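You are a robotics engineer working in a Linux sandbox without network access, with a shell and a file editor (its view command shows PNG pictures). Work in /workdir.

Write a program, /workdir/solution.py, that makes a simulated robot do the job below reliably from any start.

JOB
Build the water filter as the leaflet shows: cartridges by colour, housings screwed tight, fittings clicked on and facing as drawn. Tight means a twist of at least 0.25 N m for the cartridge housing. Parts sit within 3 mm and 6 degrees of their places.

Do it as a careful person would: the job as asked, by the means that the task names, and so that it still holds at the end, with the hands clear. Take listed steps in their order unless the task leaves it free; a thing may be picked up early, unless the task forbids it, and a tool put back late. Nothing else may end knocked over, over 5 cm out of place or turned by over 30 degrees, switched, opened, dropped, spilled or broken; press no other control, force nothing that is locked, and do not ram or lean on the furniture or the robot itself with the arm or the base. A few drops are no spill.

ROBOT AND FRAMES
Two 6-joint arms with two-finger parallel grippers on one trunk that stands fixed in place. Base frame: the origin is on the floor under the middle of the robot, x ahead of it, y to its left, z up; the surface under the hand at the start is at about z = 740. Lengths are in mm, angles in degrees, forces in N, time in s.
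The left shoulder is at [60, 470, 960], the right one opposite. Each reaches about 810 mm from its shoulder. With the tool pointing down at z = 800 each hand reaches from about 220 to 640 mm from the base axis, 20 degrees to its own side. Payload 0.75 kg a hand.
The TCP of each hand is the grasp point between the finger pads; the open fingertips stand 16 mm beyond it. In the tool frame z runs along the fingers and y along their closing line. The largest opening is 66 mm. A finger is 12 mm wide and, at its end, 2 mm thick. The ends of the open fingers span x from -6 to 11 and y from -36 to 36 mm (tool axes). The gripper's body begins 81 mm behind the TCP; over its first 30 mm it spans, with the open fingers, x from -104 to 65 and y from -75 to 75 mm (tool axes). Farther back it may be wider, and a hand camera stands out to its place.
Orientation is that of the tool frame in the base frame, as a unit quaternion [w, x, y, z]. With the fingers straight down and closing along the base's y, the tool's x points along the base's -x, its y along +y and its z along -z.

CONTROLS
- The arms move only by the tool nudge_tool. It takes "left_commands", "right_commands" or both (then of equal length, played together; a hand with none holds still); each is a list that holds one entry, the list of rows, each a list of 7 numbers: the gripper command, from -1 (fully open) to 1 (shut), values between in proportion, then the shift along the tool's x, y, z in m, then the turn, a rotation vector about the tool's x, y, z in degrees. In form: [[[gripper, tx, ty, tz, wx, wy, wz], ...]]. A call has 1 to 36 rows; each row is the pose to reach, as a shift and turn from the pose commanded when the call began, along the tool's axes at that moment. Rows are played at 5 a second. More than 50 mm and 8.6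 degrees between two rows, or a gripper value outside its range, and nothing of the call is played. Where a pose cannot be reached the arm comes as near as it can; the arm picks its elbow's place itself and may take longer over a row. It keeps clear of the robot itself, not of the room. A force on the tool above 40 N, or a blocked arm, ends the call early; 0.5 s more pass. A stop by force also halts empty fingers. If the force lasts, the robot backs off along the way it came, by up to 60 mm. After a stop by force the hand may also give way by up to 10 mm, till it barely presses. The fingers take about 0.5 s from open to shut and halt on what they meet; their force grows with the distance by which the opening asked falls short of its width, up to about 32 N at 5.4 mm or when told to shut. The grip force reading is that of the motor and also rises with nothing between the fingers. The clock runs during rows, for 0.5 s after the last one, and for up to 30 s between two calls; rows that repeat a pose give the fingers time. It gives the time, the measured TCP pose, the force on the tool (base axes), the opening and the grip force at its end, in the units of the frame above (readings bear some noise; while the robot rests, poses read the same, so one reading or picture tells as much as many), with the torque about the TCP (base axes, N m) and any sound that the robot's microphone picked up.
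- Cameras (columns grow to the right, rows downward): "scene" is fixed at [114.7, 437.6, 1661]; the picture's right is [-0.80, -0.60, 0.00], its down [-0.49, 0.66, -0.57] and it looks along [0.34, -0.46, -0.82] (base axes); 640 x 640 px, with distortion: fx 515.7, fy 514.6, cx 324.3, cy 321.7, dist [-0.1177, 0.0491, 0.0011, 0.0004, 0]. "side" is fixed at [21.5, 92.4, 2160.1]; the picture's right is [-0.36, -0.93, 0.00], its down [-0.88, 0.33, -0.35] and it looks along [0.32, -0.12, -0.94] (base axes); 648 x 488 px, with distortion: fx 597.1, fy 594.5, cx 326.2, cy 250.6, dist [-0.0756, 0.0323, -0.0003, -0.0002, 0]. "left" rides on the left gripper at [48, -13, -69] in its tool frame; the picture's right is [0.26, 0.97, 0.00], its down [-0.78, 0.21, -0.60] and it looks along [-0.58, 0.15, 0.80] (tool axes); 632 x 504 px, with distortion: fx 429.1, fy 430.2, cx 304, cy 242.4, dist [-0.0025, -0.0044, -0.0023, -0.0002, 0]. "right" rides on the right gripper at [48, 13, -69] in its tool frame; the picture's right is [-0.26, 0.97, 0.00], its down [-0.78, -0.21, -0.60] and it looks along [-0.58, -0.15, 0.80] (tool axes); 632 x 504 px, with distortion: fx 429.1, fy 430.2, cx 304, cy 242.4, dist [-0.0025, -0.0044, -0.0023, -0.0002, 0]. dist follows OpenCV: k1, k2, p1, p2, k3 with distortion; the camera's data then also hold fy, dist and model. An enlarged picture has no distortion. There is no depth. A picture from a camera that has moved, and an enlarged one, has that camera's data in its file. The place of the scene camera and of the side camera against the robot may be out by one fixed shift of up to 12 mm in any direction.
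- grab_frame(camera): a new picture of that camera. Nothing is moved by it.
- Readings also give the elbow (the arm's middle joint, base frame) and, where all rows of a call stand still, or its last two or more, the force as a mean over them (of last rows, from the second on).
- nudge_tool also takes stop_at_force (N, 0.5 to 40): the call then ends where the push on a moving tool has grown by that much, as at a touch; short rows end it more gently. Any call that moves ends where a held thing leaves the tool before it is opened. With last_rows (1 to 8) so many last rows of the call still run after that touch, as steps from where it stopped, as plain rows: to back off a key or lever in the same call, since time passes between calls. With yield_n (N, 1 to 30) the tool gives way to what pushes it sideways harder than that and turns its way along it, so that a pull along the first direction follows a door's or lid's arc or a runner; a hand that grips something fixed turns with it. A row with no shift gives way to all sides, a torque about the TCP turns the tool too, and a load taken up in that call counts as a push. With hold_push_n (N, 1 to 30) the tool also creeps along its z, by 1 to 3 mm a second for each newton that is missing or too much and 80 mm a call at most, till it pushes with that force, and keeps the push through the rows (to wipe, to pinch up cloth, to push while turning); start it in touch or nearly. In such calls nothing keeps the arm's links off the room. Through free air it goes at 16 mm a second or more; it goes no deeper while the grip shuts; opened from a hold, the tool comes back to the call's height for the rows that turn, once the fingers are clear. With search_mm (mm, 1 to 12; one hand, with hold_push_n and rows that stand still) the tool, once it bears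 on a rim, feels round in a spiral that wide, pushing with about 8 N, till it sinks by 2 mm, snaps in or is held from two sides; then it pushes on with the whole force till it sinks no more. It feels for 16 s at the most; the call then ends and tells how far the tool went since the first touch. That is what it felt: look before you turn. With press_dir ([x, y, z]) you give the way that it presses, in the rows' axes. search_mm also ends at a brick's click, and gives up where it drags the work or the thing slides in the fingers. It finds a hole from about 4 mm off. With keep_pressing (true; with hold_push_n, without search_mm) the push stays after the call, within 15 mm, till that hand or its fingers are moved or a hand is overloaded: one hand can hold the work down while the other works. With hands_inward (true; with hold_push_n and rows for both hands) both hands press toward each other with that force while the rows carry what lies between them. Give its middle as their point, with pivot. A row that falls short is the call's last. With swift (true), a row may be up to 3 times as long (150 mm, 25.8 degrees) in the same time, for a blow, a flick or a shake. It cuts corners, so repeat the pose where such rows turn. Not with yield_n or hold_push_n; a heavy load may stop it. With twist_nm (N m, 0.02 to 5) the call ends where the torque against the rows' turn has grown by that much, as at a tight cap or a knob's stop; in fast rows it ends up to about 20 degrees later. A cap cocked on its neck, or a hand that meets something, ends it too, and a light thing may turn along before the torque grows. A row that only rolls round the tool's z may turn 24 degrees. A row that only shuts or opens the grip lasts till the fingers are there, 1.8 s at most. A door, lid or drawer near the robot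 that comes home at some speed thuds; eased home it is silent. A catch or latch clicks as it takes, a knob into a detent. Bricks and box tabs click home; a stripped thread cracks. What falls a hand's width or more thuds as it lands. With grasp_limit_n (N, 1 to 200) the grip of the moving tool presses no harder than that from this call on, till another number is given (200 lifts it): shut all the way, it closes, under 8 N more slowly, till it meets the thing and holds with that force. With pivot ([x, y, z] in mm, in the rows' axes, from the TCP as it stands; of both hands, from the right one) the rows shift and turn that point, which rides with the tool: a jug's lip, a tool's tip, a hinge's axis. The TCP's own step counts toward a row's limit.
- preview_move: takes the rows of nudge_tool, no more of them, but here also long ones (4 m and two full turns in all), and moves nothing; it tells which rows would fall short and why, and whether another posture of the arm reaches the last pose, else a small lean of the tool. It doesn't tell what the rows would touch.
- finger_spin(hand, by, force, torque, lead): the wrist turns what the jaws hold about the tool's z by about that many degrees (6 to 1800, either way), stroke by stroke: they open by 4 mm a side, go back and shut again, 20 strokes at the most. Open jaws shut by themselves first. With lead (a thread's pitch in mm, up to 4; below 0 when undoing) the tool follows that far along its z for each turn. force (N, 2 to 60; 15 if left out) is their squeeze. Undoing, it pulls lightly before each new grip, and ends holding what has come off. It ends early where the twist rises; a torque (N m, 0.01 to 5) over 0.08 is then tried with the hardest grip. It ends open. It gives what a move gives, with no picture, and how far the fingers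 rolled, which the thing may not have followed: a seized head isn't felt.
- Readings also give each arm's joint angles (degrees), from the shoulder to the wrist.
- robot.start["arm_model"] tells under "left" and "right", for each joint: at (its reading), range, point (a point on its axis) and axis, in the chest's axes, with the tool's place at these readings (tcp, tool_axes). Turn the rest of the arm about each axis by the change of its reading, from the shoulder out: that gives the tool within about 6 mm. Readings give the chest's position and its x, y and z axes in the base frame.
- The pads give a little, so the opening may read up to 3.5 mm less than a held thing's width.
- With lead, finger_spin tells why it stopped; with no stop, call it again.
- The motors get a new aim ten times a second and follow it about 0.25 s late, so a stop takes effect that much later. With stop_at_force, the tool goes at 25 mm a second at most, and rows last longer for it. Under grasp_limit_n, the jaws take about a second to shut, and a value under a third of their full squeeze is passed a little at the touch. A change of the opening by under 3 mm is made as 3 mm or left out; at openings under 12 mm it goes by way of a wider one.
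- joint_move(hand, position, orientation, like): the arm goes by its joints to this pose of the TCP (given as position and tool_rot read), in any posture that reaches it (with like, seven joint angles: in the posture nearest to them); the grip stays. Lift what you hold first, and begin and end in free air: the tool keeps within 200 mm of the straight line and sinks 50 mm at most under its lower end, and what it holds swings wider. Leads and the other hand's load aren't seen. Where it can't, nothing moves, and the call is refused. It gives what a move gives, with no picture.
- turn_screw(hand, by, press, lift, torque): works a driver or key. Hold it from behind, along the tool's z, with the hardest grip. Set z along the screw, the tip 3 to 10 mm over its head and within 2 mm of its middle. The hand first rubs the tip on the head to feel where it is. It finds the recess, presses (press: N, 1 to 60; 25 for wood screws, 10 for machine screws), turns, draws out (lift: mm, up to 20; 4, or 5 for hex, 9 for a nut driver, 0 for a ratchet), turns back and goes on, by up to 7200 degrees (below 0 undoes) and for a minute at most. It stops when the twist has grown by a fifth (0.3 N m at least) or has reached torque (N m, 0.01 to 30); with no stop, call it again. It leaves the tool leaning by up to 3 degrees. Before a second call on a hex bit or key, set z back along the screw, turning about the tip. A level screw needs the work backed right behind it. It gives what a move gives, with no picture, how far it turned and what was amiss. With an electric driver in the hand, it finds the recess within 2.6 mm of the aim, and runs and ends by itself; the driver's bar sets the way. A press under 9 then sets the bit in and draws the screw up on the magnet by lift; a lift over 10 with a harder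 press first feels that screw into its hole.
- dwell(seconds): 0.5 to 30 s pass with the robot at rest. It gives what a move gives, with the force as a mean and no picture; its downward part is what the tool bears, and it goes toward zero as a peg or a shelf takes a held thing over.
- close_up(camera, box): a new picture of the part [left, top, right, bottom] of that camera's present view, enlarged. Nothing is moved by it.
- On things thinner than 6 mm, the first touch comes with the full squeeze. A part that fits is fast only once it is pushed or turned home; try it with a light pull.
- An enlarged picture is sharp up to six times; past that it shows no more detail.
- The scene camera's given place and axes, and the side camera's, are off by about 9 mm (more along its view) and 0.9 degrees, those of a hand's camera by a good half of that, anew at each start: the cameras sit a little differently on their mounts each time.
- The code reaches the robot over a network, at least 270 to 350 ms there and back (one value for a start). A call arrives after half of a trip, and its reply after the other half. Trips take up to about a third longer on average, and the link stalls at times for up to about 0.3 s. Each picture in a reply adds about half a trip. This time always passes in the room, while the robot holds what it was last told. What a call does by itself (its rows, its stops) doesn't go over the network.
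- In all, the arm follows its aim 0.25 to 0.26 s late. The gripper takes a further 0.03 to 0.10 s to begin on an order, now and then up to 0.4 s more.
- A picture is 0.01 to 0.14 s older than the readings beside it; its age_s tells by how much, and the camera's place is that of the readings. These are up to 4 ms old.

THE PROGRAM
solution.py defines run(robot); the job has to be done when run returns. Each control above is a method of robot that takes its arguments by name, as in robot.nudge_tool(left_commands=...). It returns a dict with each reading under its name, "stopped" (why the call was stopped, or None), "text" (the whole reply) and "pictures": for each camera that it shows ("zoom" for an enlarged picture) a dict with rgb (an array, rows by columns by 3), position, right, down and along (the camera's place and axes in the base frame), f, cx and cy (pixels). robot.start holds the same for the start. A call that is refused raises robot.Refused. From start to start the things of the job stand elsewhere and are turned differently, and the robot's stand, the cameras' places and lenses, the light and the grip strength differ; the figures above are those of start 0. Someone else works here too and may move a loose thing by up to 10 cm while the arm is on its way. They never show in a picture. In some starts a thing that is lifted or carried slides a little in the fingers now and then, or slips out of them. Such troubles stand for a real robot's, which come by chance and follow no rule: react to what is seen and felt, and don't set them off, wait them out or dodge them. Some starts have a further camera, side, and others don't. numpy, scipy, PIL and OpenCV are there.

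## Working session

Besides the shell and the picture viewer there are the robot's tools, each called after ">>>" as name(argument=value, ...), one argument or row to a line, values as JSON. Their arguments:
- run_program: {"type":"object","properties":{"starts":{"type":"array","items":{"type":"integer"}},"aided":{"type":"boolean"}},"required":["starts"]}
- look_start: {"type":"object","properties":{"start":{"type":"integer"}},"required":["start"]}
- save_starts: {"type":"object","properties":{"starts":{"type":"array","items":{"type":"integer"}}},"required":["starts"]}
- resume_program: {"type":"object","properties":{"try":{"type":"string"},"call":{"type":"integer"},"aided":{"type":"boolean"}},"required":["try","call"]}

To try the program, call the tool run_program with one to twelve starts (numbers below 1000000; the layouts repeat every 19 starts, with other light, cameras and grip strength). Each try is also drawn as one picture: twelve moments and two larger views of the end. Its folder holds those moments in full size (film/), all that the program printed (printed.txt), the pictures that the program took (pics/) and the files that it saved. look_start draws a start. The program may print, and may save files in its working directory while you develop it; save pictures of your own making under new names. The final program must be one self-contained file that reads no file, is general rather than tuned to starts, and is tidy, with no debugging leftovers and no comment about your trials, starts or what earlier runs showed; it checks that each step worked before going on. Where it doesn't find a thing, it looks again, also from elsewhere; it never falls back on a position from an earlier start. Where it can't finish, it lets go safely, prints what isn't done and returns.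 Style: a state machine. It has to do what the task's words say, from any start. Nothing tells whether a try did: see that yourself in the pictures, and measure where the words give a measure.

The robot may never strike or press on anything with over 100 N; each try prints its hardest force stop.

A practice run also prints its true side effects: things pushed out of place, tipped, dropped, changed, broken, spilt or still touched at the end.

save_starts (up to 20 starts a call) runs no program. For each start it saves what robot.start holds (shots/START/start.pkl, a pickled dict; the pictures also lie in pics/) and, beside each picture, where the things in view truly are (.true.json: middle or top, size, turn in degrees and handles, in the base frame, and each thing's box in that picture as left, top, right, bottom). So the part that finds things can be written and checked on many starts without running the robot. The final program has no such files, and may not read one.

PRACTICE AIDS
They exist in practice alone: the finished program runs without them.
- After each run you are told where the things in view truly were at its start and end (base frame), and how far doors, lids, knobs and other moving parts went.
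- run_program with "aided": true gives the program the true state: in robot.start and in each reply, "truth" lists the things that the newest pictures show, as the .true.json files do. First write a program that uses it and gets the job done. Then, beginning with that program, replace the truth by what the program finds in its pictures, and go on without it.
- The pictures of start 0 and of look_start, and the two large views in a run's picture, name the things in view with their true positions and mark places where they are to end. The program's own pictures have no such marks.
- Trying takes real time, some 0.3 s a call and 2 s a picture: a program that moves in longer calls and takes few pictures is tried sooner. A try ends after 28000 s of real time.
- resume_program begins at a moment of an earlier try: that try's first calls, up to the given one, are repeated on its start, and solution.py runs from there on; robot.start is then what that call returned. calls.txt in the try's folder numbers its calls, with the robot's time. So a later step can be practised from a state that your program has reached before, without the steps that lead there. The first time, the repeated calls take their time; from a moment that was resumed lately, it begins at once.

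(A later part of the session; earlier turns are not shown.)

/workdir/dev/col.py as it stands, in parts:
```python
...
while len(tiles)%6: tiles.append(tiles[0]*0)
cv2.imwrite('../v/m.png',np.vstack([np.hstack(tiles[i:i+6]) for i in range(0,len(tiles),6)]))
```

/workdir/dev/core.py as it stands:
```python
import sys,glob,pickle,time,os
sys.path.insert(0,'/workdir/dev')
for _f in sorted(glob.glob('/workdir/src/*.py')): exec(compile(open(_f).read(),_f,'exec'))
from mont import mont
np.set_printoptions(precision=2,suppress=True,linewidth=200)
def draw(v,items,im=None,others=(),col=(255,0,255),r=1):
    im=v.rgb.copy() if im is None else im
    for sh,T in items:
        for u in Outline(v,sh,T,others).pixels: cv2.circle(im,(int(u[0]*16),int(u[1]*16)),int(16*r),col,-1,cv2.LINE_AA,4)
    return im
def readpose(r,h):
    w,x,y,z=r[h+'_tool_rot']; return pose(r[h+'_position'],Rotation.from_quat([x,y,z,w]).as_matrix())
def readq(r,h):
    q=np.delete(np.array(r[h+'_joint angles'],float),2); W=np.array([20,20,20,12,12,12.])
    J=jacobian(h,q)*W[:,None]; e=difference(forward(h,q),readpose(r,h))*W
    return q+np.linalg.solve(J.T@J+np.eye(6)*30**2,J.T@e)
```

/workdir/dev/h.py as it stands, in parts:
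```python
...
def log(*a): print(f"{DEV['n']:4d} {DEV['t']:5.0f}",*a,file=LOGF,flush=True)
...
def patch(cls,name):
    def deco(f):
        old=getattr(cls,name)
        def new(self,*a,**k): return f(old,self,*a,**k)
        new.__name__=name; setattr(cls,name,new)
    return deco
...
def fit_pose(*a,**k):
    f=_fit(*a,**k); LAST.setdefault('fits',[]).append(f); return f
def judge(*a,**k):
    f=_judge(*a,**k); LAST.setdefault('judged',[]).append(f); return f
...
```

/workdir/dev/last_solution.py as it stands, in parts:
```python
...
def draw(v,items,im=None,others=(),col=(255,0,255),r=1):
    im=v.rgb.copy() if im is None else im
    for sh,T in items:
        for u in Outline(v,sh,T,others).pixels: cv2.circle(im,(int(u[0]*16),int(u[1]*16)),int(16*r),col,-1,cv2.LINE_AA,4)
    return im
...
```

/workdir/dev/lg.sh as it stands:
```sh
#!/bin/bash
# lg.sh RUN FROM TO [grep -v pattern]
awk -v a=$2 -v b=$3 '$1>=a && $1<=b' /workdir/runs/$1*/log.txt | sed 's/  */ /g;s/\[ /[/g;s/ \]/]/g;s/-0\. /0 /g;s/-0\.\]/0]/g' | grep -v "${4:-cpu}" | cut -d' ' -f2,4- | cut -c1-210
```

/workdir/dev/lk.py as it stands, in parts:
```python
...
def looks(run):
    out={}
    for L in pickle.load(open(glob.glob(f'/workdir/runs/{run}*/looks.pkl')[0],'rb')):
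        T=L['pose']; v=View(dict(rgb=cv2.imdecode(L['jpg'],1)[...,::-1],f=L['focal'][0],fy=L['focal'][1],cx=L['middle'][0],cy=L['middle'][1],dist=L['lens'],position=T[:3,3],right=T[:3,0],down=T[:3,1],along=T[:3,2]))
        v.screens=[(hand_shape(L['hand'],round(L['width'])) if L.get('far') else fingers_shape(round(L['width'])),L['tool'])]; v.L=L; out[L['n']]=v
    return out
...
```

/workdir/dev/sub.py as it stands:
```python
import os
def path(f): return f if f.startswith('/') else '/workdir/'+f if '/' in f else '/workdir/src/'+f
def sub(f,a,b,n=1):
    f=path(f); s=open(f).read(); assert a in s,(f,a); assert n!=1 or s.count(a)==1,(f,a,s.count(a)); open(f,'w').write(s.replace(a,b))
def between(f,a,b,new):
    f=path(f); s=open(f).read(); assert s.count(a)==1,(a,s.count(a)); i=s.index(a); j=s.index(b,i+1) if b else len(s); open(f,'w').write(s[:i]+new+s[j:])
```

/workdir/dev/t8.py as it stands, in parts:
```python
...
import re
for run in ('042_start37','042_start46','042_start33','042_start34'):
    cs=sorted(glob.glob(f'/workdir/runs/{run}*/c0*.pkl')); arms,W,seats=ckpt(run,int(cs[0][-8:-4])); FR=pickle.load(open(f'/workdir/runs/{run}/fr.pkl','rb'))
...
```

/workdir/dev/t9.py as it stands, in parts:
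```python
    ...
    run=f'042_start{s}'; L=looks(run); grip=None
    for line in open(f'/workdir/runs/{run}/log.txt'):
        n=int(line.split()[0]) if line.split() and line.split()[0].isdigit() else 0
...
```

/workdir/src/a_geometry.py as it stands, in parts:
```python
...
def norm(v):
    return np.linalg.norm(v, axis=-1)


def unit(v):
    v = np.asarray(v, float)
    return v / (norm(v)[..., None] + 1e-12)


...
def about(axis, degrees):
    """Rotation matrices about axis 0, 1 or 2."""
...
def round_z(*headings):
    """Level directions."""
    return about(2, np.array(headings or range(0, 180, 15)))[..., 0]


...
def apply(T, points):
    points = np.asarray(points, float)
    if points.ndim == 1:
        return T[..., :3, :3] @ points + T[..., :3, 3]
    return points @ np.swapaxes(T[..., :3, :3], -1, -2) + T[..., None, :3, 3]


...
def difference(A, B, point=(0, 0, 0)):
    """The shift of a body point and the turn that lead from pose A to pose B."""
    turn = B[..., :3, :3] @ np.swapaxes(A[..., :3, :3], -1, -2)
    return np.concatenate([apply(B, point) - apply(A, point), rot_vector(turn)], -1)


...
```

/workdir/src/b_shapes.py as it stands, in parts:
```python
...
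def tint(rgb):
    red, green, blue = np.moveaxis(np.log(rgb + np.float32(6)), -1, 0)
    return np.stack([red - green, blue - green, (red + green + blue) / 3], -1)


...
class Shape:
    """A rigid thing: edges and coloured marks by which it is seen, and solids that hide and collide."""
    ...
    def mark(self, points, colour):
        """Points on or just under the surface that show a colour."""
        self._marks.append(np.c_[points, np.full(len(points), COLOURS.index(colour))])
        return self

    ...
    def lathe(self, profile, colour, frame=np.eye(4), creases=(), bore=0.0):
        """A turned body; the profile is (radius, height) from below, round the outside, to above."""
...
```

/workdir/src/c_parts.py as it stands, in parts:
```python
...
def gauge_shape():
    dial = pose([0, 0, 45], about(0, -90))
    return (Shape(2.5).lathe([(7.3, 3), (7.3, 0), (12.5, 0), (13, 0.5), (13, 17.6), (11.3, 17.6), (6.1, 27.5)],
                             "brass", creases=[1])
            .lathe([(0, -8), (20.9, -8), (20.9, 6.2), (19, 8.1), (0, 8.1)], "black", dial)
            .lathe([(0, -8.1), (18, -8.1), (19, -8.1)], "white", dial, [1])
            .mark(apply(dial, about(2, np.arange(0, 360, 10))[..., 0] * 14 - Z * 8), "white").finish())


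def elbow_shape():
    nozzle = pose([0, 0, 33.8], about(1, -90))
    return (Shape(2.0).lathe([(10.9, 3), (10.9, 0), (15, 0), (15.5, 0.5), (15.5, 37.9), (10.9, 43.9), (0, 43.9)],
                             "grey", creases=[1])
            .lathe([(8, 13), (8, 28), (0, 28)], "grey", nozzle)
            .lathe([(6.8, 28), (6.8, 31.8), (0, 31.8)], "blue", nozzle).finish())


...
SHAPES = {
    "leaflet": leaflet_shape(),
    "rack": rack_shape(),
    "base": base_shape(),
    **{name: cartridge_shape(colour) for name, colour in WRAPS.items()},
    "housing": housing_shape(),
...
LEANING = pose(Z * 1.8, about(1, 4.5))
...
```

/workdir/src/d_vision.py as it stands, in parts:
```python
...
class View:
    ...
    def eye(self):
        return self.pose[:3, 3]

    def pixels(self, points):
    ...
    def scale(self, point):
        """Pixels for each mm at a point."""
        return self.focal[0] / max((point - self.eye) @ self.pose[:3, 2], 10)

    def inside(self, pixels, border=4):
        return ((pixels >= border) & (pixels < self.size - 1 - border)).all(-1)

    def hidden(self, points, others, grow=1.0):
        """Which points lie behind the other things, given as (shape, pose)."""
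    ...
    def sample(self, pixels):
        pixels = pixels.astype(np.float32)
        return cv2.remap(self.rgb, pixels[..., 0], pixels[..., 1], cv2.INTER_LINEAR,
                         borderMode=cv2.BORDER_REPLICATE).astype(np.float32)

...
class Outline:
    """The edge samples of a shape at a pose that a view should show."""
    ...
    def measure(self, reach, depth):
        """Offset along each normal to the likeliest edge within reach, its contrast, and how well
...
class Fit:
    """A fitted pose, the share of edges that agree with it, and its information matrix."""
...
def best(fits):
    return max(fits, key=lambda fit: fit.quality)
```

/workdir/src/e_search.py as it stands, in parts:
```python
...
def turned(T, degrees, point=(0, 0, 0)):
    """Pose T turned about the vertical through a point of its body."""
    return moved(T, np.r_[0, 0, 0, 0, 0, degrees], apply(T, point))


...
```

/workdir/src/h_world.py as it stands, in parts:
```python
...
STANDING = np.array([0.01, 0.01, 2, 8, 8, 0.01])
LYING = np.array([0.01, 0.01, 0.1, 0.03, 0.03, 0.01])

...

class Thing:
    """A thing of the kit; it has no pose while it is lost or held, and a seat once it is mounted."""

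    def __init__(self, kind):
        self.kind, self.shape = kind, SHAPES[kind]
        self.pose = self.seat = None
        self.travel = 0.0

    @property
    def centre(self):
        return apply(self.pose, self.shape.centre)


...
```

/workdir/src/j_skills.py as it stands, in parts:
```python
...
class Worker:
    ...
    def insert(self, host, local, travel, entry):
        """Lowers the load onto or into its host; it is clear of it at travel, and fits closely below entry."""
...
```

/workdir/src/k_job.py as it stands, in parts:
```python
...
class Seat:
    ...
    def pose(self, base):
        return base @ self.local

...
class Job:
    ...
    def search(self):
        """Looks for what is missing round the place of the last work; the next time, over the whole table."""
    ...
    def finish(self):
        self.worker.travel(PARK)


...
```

View /workdir/v/m.png

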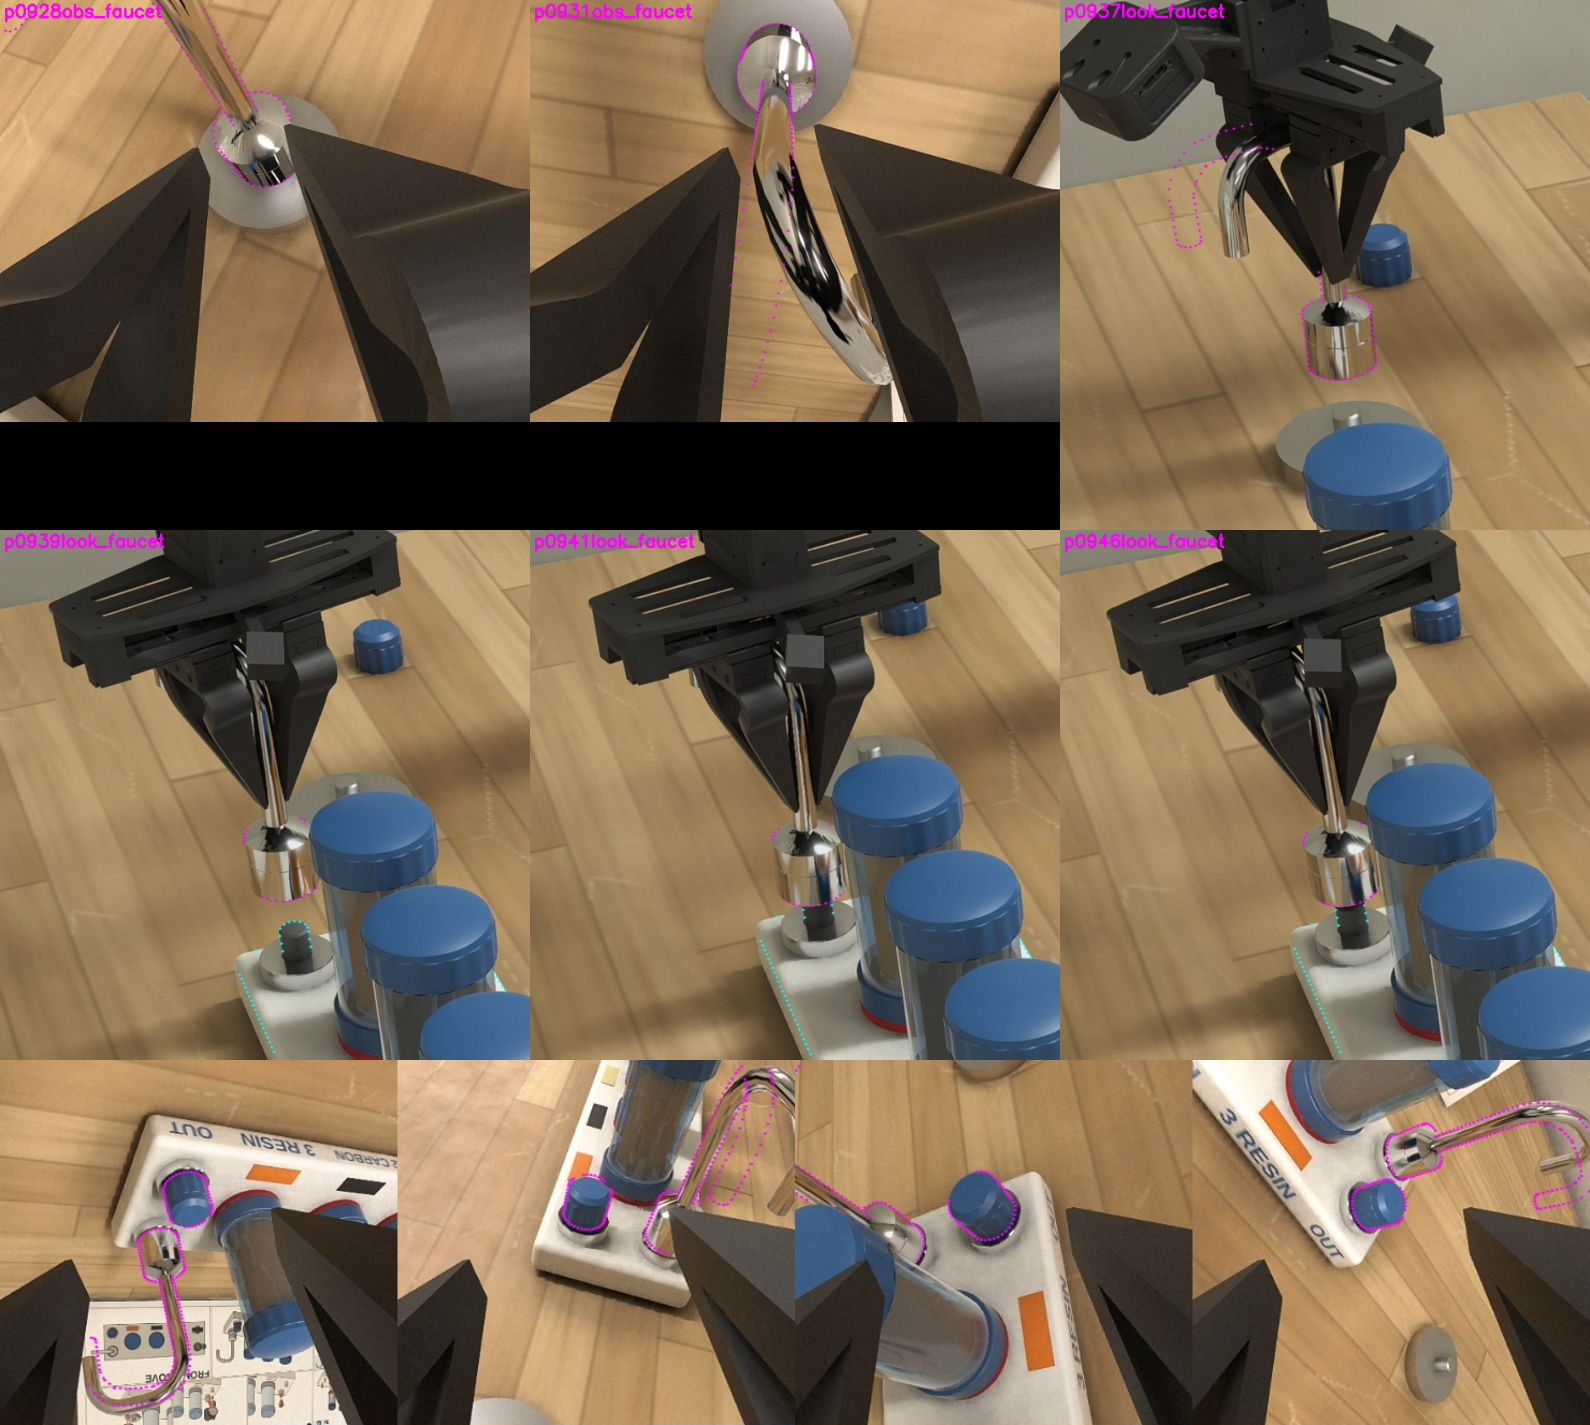

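```bash
cd /workdir && grep -H "AUDIT faucet" runs/04[01]*/log.txt | sed 's/  */ /g' | cut -c6-120; for s in 33 37 46; do echo == $s; dev/lg.sh 041_start$s 0 9999 "jaws\|bring\|host\|rel " | grep -A40 "faucet.*SEAT" | grep "TRANS\|observe\|F[12][0-9]\|snap\|MISH" | cut -c1-120 | head -12; done
```

```text
== 33
335 TRANSFER faucet right from [450. -279. 815.] tilt 0 lean 20 w 10.8 -> SEAT [516. -108. 779.] tilt 0 lean 20 cost 0.5
338 observe faucet q0.57 s0.53 n5 [-0.5 0. -0.8 -1.7 0.6 -29.1]
338 TRANSFER faucet right from [449. -279. 814.] tilt 2 lean 9 w 10.8 -> SEAT [516. -108. 779.] tilt 0 lean 10 cost 0.5
341 observe faucet q0.77 s1.00 n5 [-9.8 2.1 0.8 0 -6.8 -2.8]
341 TRANSFER faucet right from [440. -277. 815.] tilt 6 lean 16 w 10.8 -> SEAT [516. -108. 779.] tilt 0 lean 10 cost 0.5
344 observe faucet q0.74 s1.00 n1 [-0.2 0.1 -0.4 0 -0.1 -0.2]
412 MISHAP mount the faucet does not go on
== 37
254 TRANSFER faucet right from [403. -363. 817.] tilt 2 lean 10 w 10.8 -> SEAT [525. -138. 779.] tilt 0 lean 10 cost 0.4
257 observe faucet q0.69 s1.00 n5 [-1.1 2. 1.8 -1.5 0. -2.4]
367 TRANSFER faucet right from [441. -368. 816.] tilt 0 lean 10 w 10.8 -> SEAT [525. -138. 779.] tilt 0 lean 10 cost 0.4
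370 observe faucet q0.72 s1.00 n1 [0.8 0 1.4 0.1 -0.1 1.9]
392 lower -3.0 F12 [-0.2 0. 1.1 0.1 -0.2 0] F [-7.4 -4. 14.3] w 9.9
393 lower -3.0 F17 [-0.3 0.2 1. 0.2 -0.1 -0.2] F [-4.5 -1.5 18.8] w 9.9
394 lower -3.0 F22 [-0.8 -0.7 -4.4 0.1 0.1 0.1] F [4.5 1.7 21.] w 9.9
395 !! heard: snap
395 lower -3.0 F27 [-2.1 -2.6 -9. -0.3 0.4 -0.6] F [5.4 3. 17.5] w 9.9
403 TRANSFER cap right from [341. -150. 752.] tilt 0 lean 15 w 29 -> SEAT [465. -145. 779.] tilt 0 lean 15 cost 0.2
406 observe cap q0.86 s1.00 n1 [-0.2 -0.5 -0.1 0.1 0. 0]
441 lower -3.0 F12 [0.2 -0.2 -1. -0.1 0. -0.4] F [-11.5 -11.7 19.] w 28.9
== 46
150 TRANSFER faucet right from [368. -337. 817.] tilt 0 lean 0 w 10.8 -> SEAT [518. -155. 779.] tilt 0 lean 0 cost 0.2
153 observe faucet q0.72 s0.73 n1 [0.5 0 1. 0.1 1. -0.3]
206 lower -3.0 F12 [-0.2 -0.2 1.6 0.3 0. -0.1] F [4. 3. 19.8] w 10.1
207 !! heard: snap
207 lower -3.0 F17 [0.4 -0.7 0.6 0.2 -0.1 -0.1] F [-0.1 -0.8 20.4] w 10.1
215 TRANSFER cap right from [439. -413. 753.] tilt 0 lean 15 w 29 -> SEAT [458. -155. 779.] tilt 0 lean 15 cost 0.2
219 observe cap q0.74 s1.00 n1 [-1.1 0.4 -0.2 -0.1 0. 0]
```

```bash
cd /workdir/dev && cat > t10.py <<'EOF'
from lk import *
import re
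ims=[]
for run,kind in (('042_start33','elbow'),('042_start34','elbow'),('042_start33','gauge'),('042_start34','gauge')):
    L=looks(run); ns=[int(l.split()[0]) for l in open(f'/workdir/runs/{run}/log.txt') if f'observe {kind}' in l]
    for n in ns[-3:]:
        v=L[n]; T=[P for k,P in v.L['things'] if k==kind][0]
        if T is None: continue
        f=judge([v],kind,T,[],8,range(-12,13,4)); c=v.pixels(apply(f.pose,SHAPES[kind].centre)); h=int(SHAPES[kind].size*v.scale(apply(f.pose,SHAPES[kind].centre))*1.1); k=200/h
        M=np.array([[k,0,200-c[0]*k],[0,k,200-c[1]*k]]); im=cv2.warpAffine(v.rgb,M,(400,400),flags=cv2.INTER_CUBIC); im=(255*(im/255)**.7).astype(np.uint8)
        for u in Outline(v,SHAPES[kind],f.pose).pixels: cv2.circle(im,tuple(((M@np.r_[u,1])*16).astype(int)),16,(255,0,255),-1,cv2.LINE_AA,4)
        cv2.putText(im,f'{n} {f.quality:.2f}',(5,20),0,.6,(255,255,0),2); ims.append(im)
ims+= [ims[0]*0]*(-len(ims)%4)
cv2.imwrite('../v/m.png',np.vstack([np.hstack(ims[k:k+4]) for k in range(0,len(ims),4)])[...,::-1])
EOF
python3 t10.py
```

```text
(no output)
```

View /workdir/v/m.png

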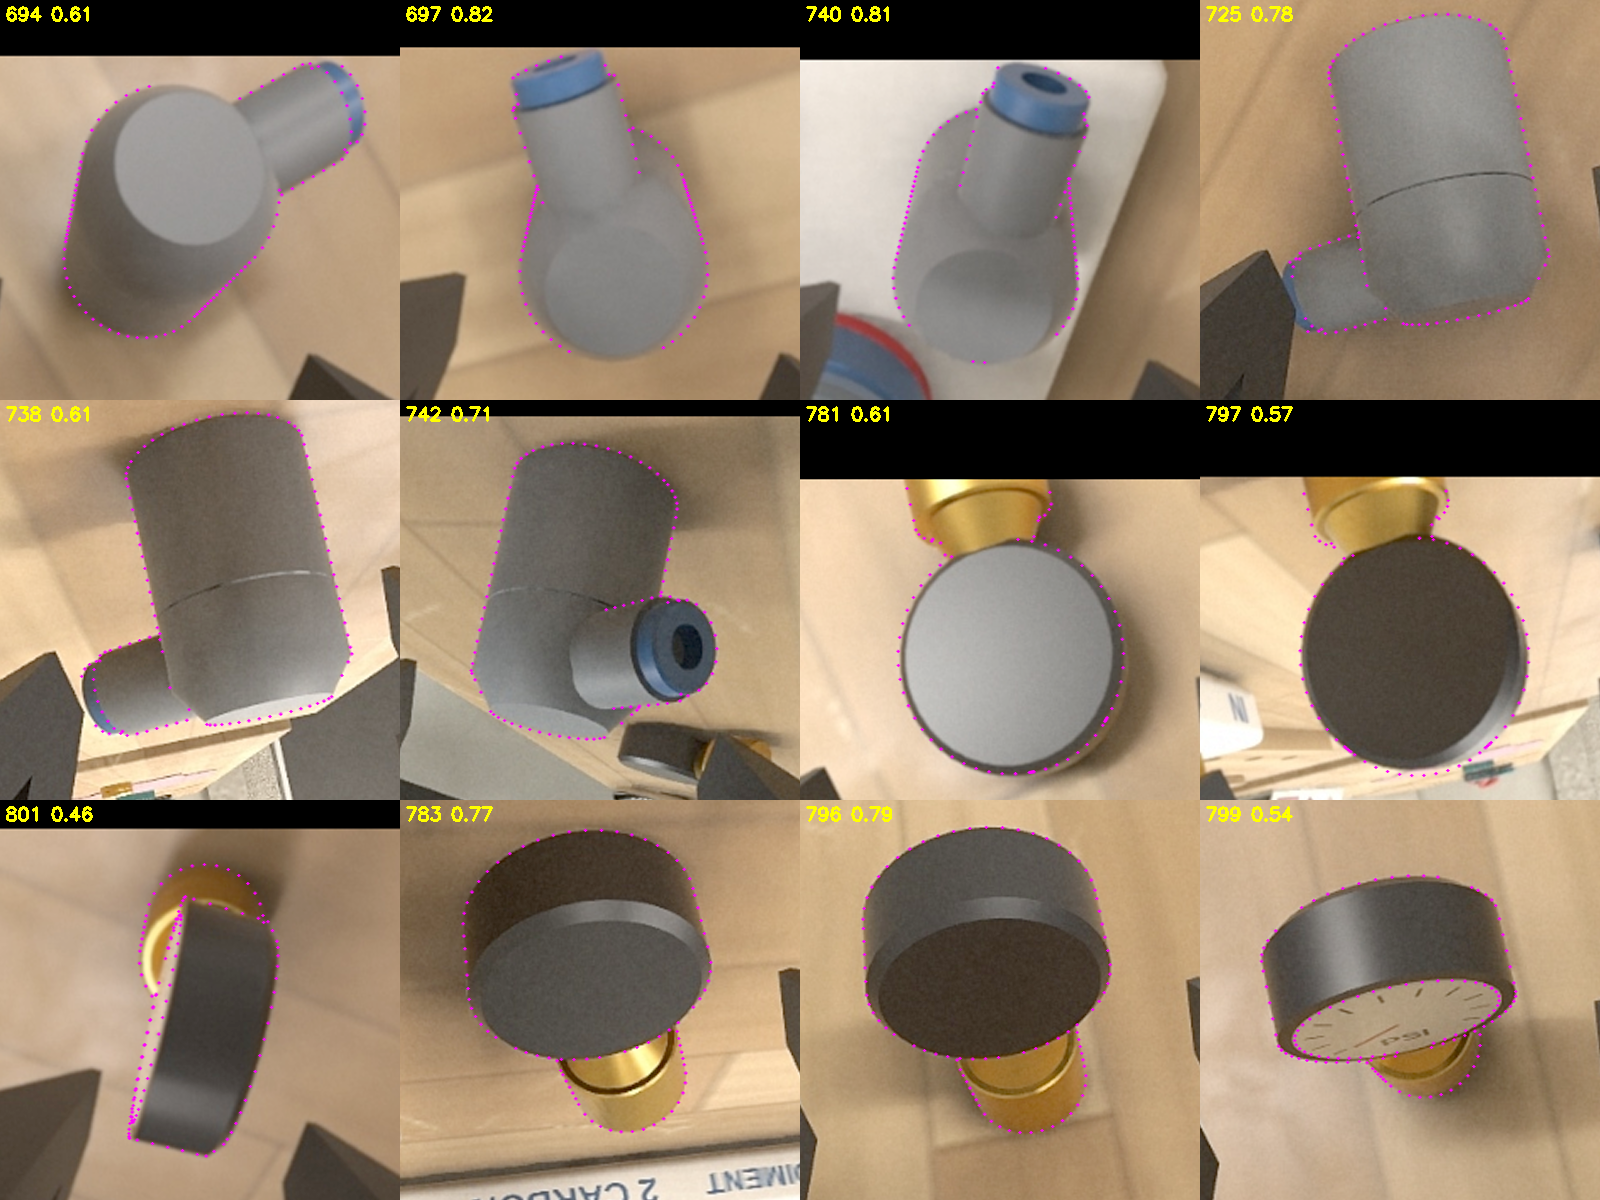

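```bash
cd /workdir && python3 - <<'EOF'
import sys; sys.path.insert(0,'dev')
from sub import *
sub('c_parts.py','''            .lathe([(6.8, 28), (6.8, 31.8), (0, 31.8)], "blue", nozzle).finish())''','''            .lathe([(0, 28.2), (7.4, 28.2), (7.4, 31.8), (3.4, 31.8), (3.4, 29)], "blue", nozzle, [1, 3]).finish())''')
sub('h_world.py','''class Thing:''','''def facing(views, shape, place, others):
    """The fit of a thing that stands on a pin, where it may have turned any way and may lean a little."""
    poses = place @ pose(R=about(2, np.arange(0, 360, 5))) @ np.array([np.eye(4), LEANING])[:, None]
    scores = np.array([[search(views, shape, T, 2.5, (0,), others, 1)[0][0] for T in row] for row in poses])
    peaks = scores * (scores >= np.roll(scores, 1, 1)) * (scores >= np.roll(scores, -1, 1))
    fits = []
    for T in poses.reshape(-1, 4, 4)[np.argsort(-peaks, None)[:6]]:
        T = fit_pose(views, shape, T, PINNED, others, reach=6, pivot=Z * 7).pose
        own = [fit_pose([view], shape, T, PINNED, others, reach=3, rounds=5, pivot=Z * 7) for view in views]
        sure = np.array([fit.quality ** 2 / (np.linalg.inv(fit.information + np.diag(PINNED))[5, 5] + 0.3) for fit in own])
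        turn = sure @ [difference(T, fit.pose)[5] for fit in own] / (sure.sum() + 1e-6)
        seen = sum(fit.seen for fit in own)
        fits.append(Fit(turned(T, turn), sum(fit.quality * fit.seen for fit in own) / (seen + 0.1), seen))
        fits[-1].dbg = [(round(difference(place, f.pose)[5],1), round(f.quality,2), round(s,1)) for f, s in zip(own, sure)]
    facing.all = fits
    return best(fits)


class Thing:''')
sub('h_world.py','''LYING = np''','''PINNED = np.array([0.5, 0.5, 0.3, 0.15, 0.15, 0.01])
LYING = np''')
EOF
cd dev && cat > t11.py <<'EOF'
from lk import *
ims=[]
for run,ns in (('042_start33',(985,995)),('042_start34',(1005,1014))):
    L=looks(run)
    for n,kinds in zip(ns,(('faucet',),('gauge','elbow'))):
        vs=[L[k] for k in sorted(L) if k<=n][-4:]; th=vs[0].L['things']
        for kind in kinds:
            P=[P for k,P in th if k==kind][0]; oth=[(SHAPES[k],T) for k,T in th if k!=kind and T is not None]
            t=time.time(); f=facing(vs,SHAPES[kind],P,oth)
            print(run,kind,f'q{f.quality:.2f} s{f.seen:.2f}',difference(P,f.pose),[tuple(map(float,d)) for d in f.dbg],f'{time.time()-t:.1f}s'); print('    ',[(round(difference(P,g.pose)[5]),round(float(g.quality),2)) for g in facing.all])
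            if kind!='gauge': ims+=[draw(v,[(SHAPES[kind],f.pose)],others=oth)[:330,130:530] for v in vs]
cv2.imwrite('../v/m.png',np.vstack([np.hstack(ims[k:k+4]) for k in range(0,len(ims),4)])[...,::-1])
EOF
python3 t11.py
```

```text
042_start33 faucet q0.74 s2.98 [-0.54 -0.11 -0.51  0.29 -0.15 -0.27] [(0.6, 0.75, 0.4), (-1.1, 0.83, 0.0), (0.6, 0.69, 0.1), (-0.5, 0.82, 1.7)] 3.6s
     [(0, 0.74), (-11, 0.66), (21, 0.69), (21, 0.64), (0, 0.73), (10, 0.67)]
042_start33 gauge q0.67 s3.93 [ 2.91  0.17 -0.55 -0.29 -0.09 -2.25] [(-0.4, 0.62, 0.1), (-3.3, 0.91, 0.6), (-1.0, 0.58, 0.1), (-1.4, 0.65, 0.3)] 2.9s
     [(-2, 0.67), (177, 0.66), (-2, 0.67), (177, 0.65), (179, 0.66), (136, 0.43)]
042_start33 elbow q0.82 s2.18 [ 2.83 -0.04  0.01  0.62 -0.33 -0.17] [(-0.1, 0.89, 0.3), (0.0, 0.94, 0.0), (0.5, 0.9, 0.3), (-1.4, 0.72, 0.2)] 3.5s
     [(0, 0.82), (0, 0.82), (109, 0.51), (177, 0.57), (178, 0.56), (104, 0.5)]
042_start34 faucet q0.78 s3.45 [-0.66 -0.36 -0.01 -0.03  0.11 27.34] [(28.0, 0.72, 0.1), (27.3, 0.72, 1.0), (27.4, 0.9, 2.1), (27.2, 0.89, 1.7)] 4.6s
     [(27, 0.78), (28, 0.69), (-19, 0.66), (118, 0.66), (-6, 0.66), (-126, 0.61)]
042_start34 gauge q0.67 s3.49 [  0.01  -0.74  -1.2   -1.69   1.43 178.99] [(178.9, 0.72, 0.1), (177.6, 0.61, 0.3), (179.0, 0.81, 0.2), (-179.6, 0.58, 0.3)] 3.7s
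     [(0, 0.65), (179, 0.66), (0, 0.66), (179, 0.67), (-127, 0.4), (138, 0.43)]
042_start34 elbow q0.87 s3.19 [ 0.05 -0.28 -0.3   0.24 -0.65  7.43] [(7.6, 0.94, 0.3), (7.2, 0.92, 0.4), (7.3, 0.86, 0.2), (7.5, 0.86, 1.1)] 4.3s
     [(7, 0.87), (7, 0.87), (-149, 0.71), (-82, 0.68), (-104, 0.67), (-149, 0.71)]
```

View /workdir/v/m.png

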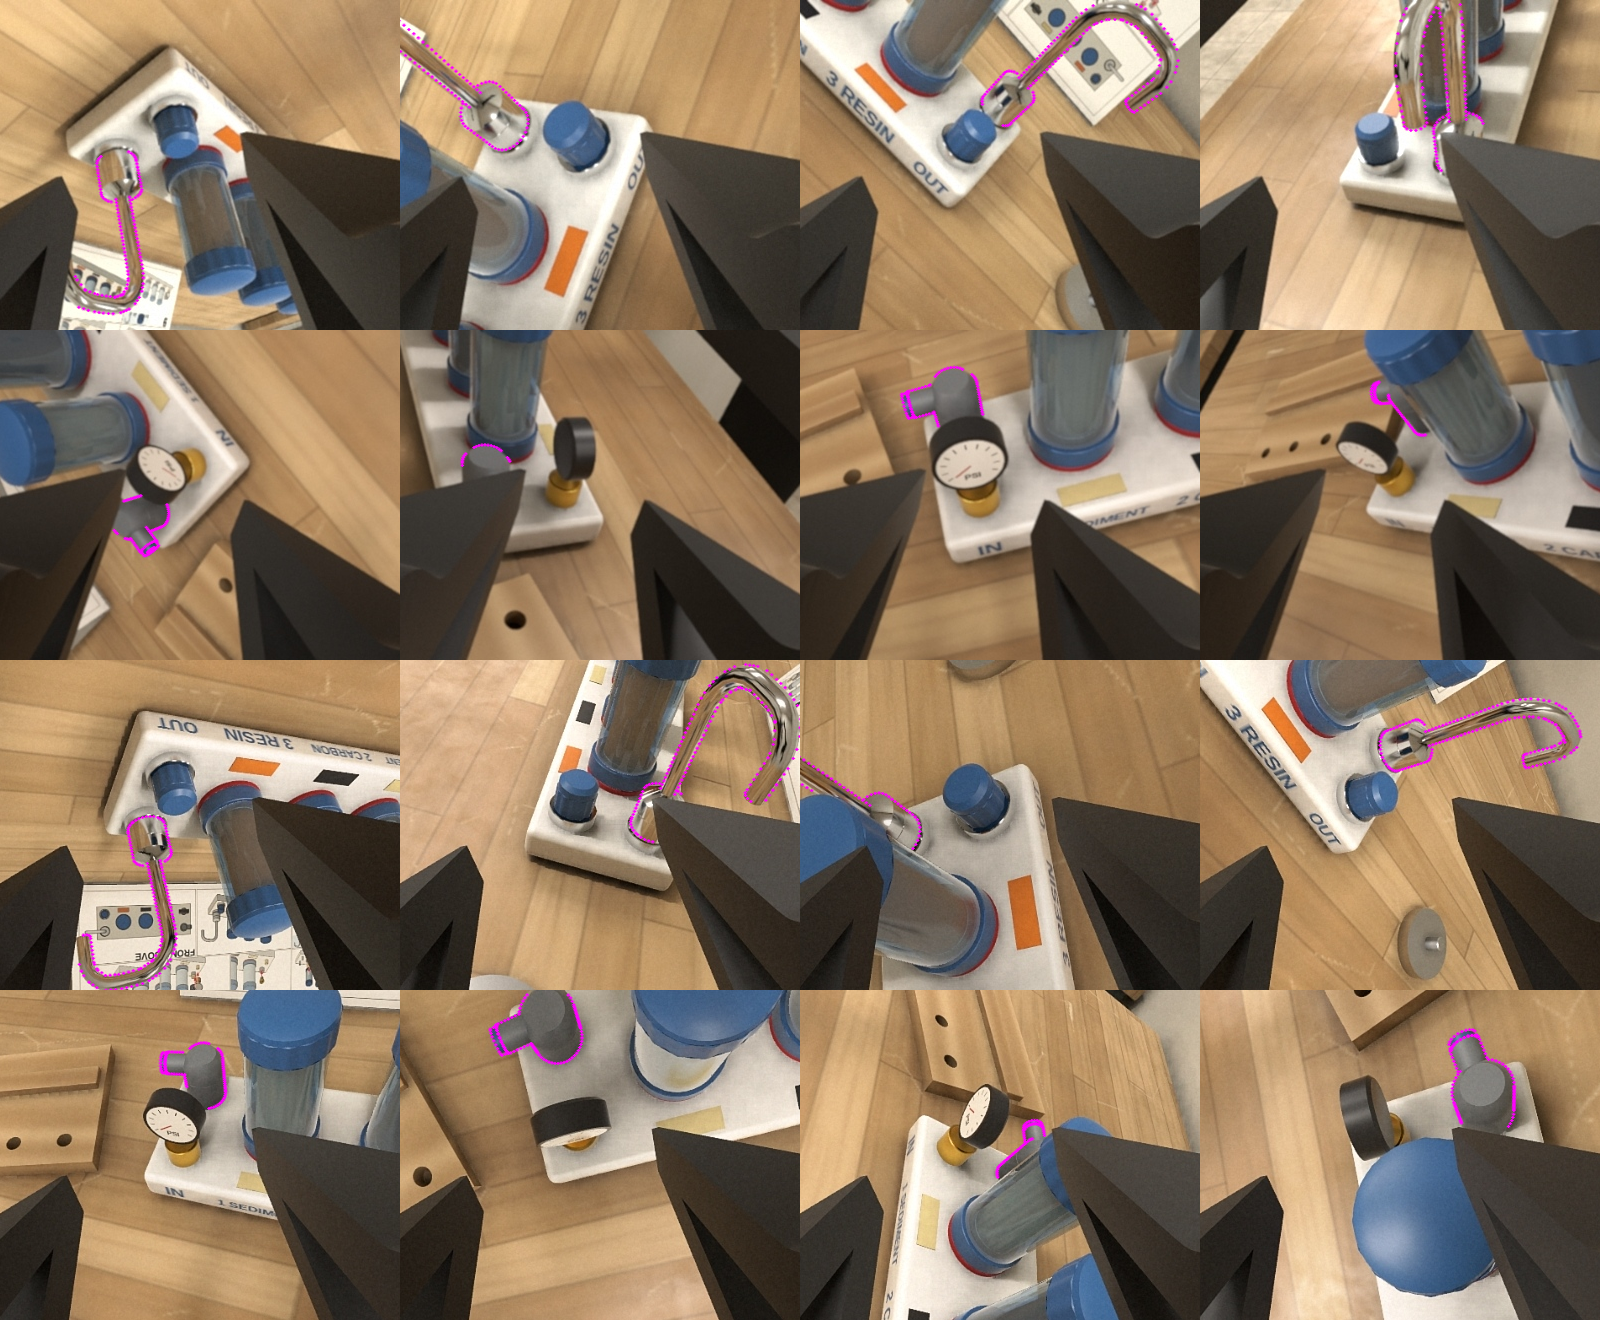

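```bash
cd /workdir/dev && cat > t12.py <<'EOF'
from lk import *
ring=about(2,np.arange(0,360,15))[...,0]*15.5; dial=pose([0,0,45],about(0,-90))
for run in ('042_start33','042_start34'):
    L=looks(run)
    for n,v in L.items():
        th=v.L['things']; P=[P for k,P in th if k=='gauge'][0]
        if P is None or n%3 and n<760: continue
        oth=[(SHAPES[k],T) for k,T in th if k!='gauge' and T is not None]
        for s in (-1,1):
            pts=apply(P@dial,ring+Z*8.2*s); nrm=(P@dial)[:3,2]*s; c=unit(v.eye-pts.mean(0))@nrm
            px=v.pixels(pts); ok=v.inside(px)&~v.hidden(pts,oth)&((pts-v.eye)@v.pose[:3,2]>20)
            if c>.3 and ok.sum()>12 and norm(v.eye-pts.mean(0))<450:
                t=np.median(tint(v.sample(px[ok][None]))[0]-v.wood,0); print(run[-2:],n,'dial' if s<0 else 'back',f'{c:.2f}',t)
EOF
python3 t12.py | sort -k3,3 -s | awk '{printf "%s | ", $0; if(NR%3==0) print ""}' | sed 's/  */ /g'
```

```text
33 781 back 0.97 [-0.19 0.29 -0.22] | 33 797 back 0.97 [-0.04 0.09 -1.38] | 33 990 back 0.38 [-0.14 0.26 -1.03] | 
34 240 back 0.71 [-0.17 0.2 -0.92] | 34 498 back 0.76 [-0.42 0.59 -0.82] | 34 501 back 0.74 [-0.5 0.6 -0.98] | 
34 591 back 0.94 [-0.19 0.3 -0.37] | 34 696 back 0.61 [-0.17 0.28 -0.56] | 34 783 back 0.59 [-0.2 0.28 -0.83] | 
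34 796 back 0.60 [ 0.01 0.08 -1.4 ] | 33 988 dial 0.56 [-0.16 0.25 0.34] | 33 993 dial 0.64 [-0.18 0.26 0.46] | 
33 995 dial 0.38 [-0.11 0.18 0.17] | 34 994 dial 0.34 [-0.15 0.25 0.51] | 34 1007 dial 0.55 [-0.16 0.26 0.45] | 
34 1012 dial 0.37 [-0.16 0.23 0.41] | 
```

```bash
cd /workdir && python3 - <<'EOF'
import sys; sys.path.insert(0,'dev')
from sub import *
sub('c_parts.py','''            .lathe([(0, -8.1), (18, -8.1), (19, -8.1)], "white", dial, [1])
            .mark(apply(dial, about(2, np.arange(0, 360, 10))[..., 0] * 14 - Z * 8), "white").finish())''','''            .patch(apply(dial, round_z(*range(360, 0, -24)) * 18.3 - Z * 8.1), "white").finish())''')
EOF
cd dev; python3 t11.py | grep -A1 gauge; python3 t10.py; python3 -c "
import cv2; a=cv2.imread('/workdir/v/m.png'); import numpy as np; cv2.imwrite('/workdir/v/m.png',np.vstack([np.hstack([a[:400,:1200],a[400:800,400:800]]),a[800:]]))"
```

```text
042_start33 gauge q0.67 s3.81 [ 2.54  0.14 -0.31 -0.58  0.71 -2.08] [(-4.5, 0.61, 0.2), (-3.3, 0.91, 0.6), (-2.0, 0.62, 0.1), (1.1, 0.62, 0.3)] 2.8s
     [(-2, 0.67), (177, 0.66), (-2, 0.67), (177, 0.65), (137, 0.42), (177, 0.65)]
--
042_start34 gauge q0.72 s3.69 [-0.47 -0.76 -0.56 -0.56  0.36  0.71] [(1.8, 0.7, 0.3), (-0.2, 0.74, 0.7), (2.2, 0.75, 0.5), (0.1, 0.78, 0.6)] 2.8s
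     [(1, 0.72), (179, 0.66), (1, 0.72), (179, 0.66), (-127, 0.4), (148, 0.39)]
```

View /workdir/v/m.png

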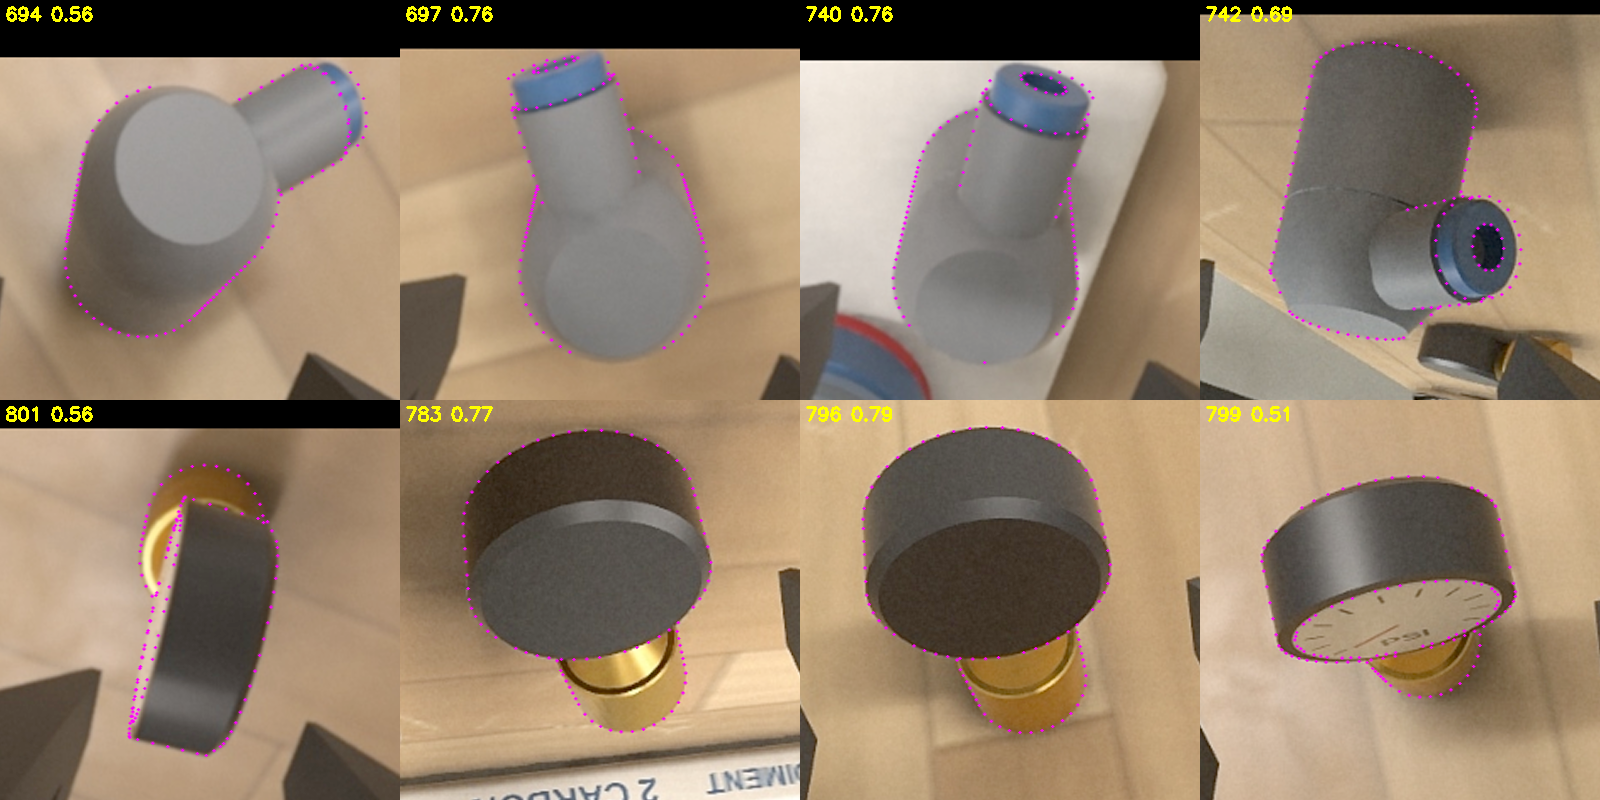

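```bash
cd /workdir/dev && cat > t13.py <<'EOF'
from lk import *
def elbow(p):
    nozzle = pose([0, 0, p['nz']], about(1, -90))
    return (Shape(2.0).lathe([(10.9, 3), (10.9, 0), (p['R']-.5, 0), (p['R'], 0.5), (p['R'], p['sh']), (p['tr'], p['H']), (0, p['H'])], "grey", creases=[1])
            .lathe([(p['nr'], 13), (p['nr'], p['nl']), (0, p['nl'])], "grey", nozzle)
            .lathe([(0, p['nl']), (p['br'], p['nl']), (p['br'], p['bl']), (p['hr'], p['bl']), (p['hr'], 29)], "blue", nozzle, [1, 3]).finish())
def gauge(p):
    dial = pose([0, 0, p['c']], about(0, -90))
    return (Shape(2.5).lathe([(7.3, 3), (7.3, 0), (p['R']-.5, 0), (p['R'], 0.5), (p['R'], p['h']), (p['r1'], p['h']), (p['r2'], 27.5)], "brass", creases=[1])
            .lathe([(0, -p['f']), (p['D'], -p['f']), (p['D'], p['b1']), (p['D2'], p['b']), (0, p['b'])], "black", dial)
            .patch(apply(dial, round_z(*range(360, 0, -24)) * p['w'] - Z * (p['f']+.1)), "white").finish())
kind=sys.argv[1]; mk={'elbow':elbow,'gauge':gauge}[kind]
p={'elbow':dict(nz=33.8,R=15.5,sh=37.9,tr=10.9,H=43.9,nr=8,nl=28,br=6.8,bl=31.8,hr=3.4),'gauge':dict(c=45,R=13,h=17.6,r1=11.3,r2=6.1,f=8,D=20.9,b1=6.2,D2=19,b=8.1,w=18.3)}[kind]
S=[]
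for run in ('042_start33','042_start34'):
    L=looks(run)
    for n,v in L.items():
        if v.L.get('far'): continue
        th=v.L['things']; P=[P for k,P in th if k==kind][0]
        if P is None: continue
        oth=[(SHAPES[k],T) for k,T in th if k!=kind and T is not None and norm(T[:3,3]-P[:3,3])<200]
        c=apply(P,SHAPES[kind].centre)
        if not (v.inside(v.pixels(c)) and 1.7<v.scale(c)<9): continue
        o=Outline(v,SHAPES[kind],P,oth)
        if len(o)<.7*o.whole: continue
        f=judge([v],kind,P,oth,8,range(-12,13,4))
        if f.quality>.5: S.append([v,f.pose,oth])
print(len(S))
def score(p,upd=False):
    sh=mk(p); tot=[]
    for s in S:
        v,T,oth=s; T=fit_pose([v],sh,T,np.array([.05,.05,1,1,1,.05]),oth,reach=1.5,rounds=2).pose
        if upd: s[1]=T
        off,con,col=Outline(v,sh,T,oth).measure(3,4); tot.append((np.exp(-off**2/1.2)*(con>6)).mean())
    return np.mean(tot)
for step in (.6,.4,.25):
    b=score(p,True)
    for k in p:
        for d in (step,-step):
            c=score({**p,k:p[k]+d})
            if c>b+.001: b=c; p[k]+=d; break
    print(round(b,3),{k:round(v,2) for k,v in p.items()},flush=True)
EOF
(python3 t13.py elbow > /tmp/e.txt & python3 t13.py gauge > /tmp/g.txt; wait); cat /tmp/e.txt /tmp/g.txt
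```

```text
21
0.79 {'nz': 33.8, 'R': 15.5, 'sh': 37.3, 'tr': 11.5, 'H': 43.9, 'nr': 8, 'nl': 28, 'br': 6.8, 'bl': 31.8, 'hr': 3.4}
0.802 {'nz': 33.8, 'R': 15.5, 'sh': 37.7, 'tr': 11.5, 'H': 43.9, 'nr': 8, 'nl': 28.4, 'br': 6.8, 'bl': 31.8, 'hr': 3.4}
0.817 {'nz': 34.05, 'R': 15.5, 'sh': 37.7, 'tr': 11.5, 'H': 43.9, 'nr': 8, 'nl': 28.15, 'br': 6.8, 'bl': 31.8, 'hr': 3.4}
10
0.749 {'c': 45.6, 'R': 13, 'h': 17.0, 'r1': 11.3, 'r2': 6.1, 'f': 8, 'D': 20.9, 'b1': 6.2, 'D2': 19, 'b': 8.1, 'w': 18.9}
0.768 {'c': 45.2, 'R': 13, 'h': 17.0, 'r1': 11.3, 'r2': 6.1, 'f': 8, 'D': 20.9, 'b1': 6.2, 'D2': 19, 'b': 8.1, 'w': 19.3}
0.768 {'c': 45.2, 'R': 13, 'h': 17.0, 'r1': 11.3, 'r2': 6.1, 'f': 8, 'D': 20.9, 'b1': 6.2, 'D2': 19, 'b': 8.1, 'w': 19.3}
```

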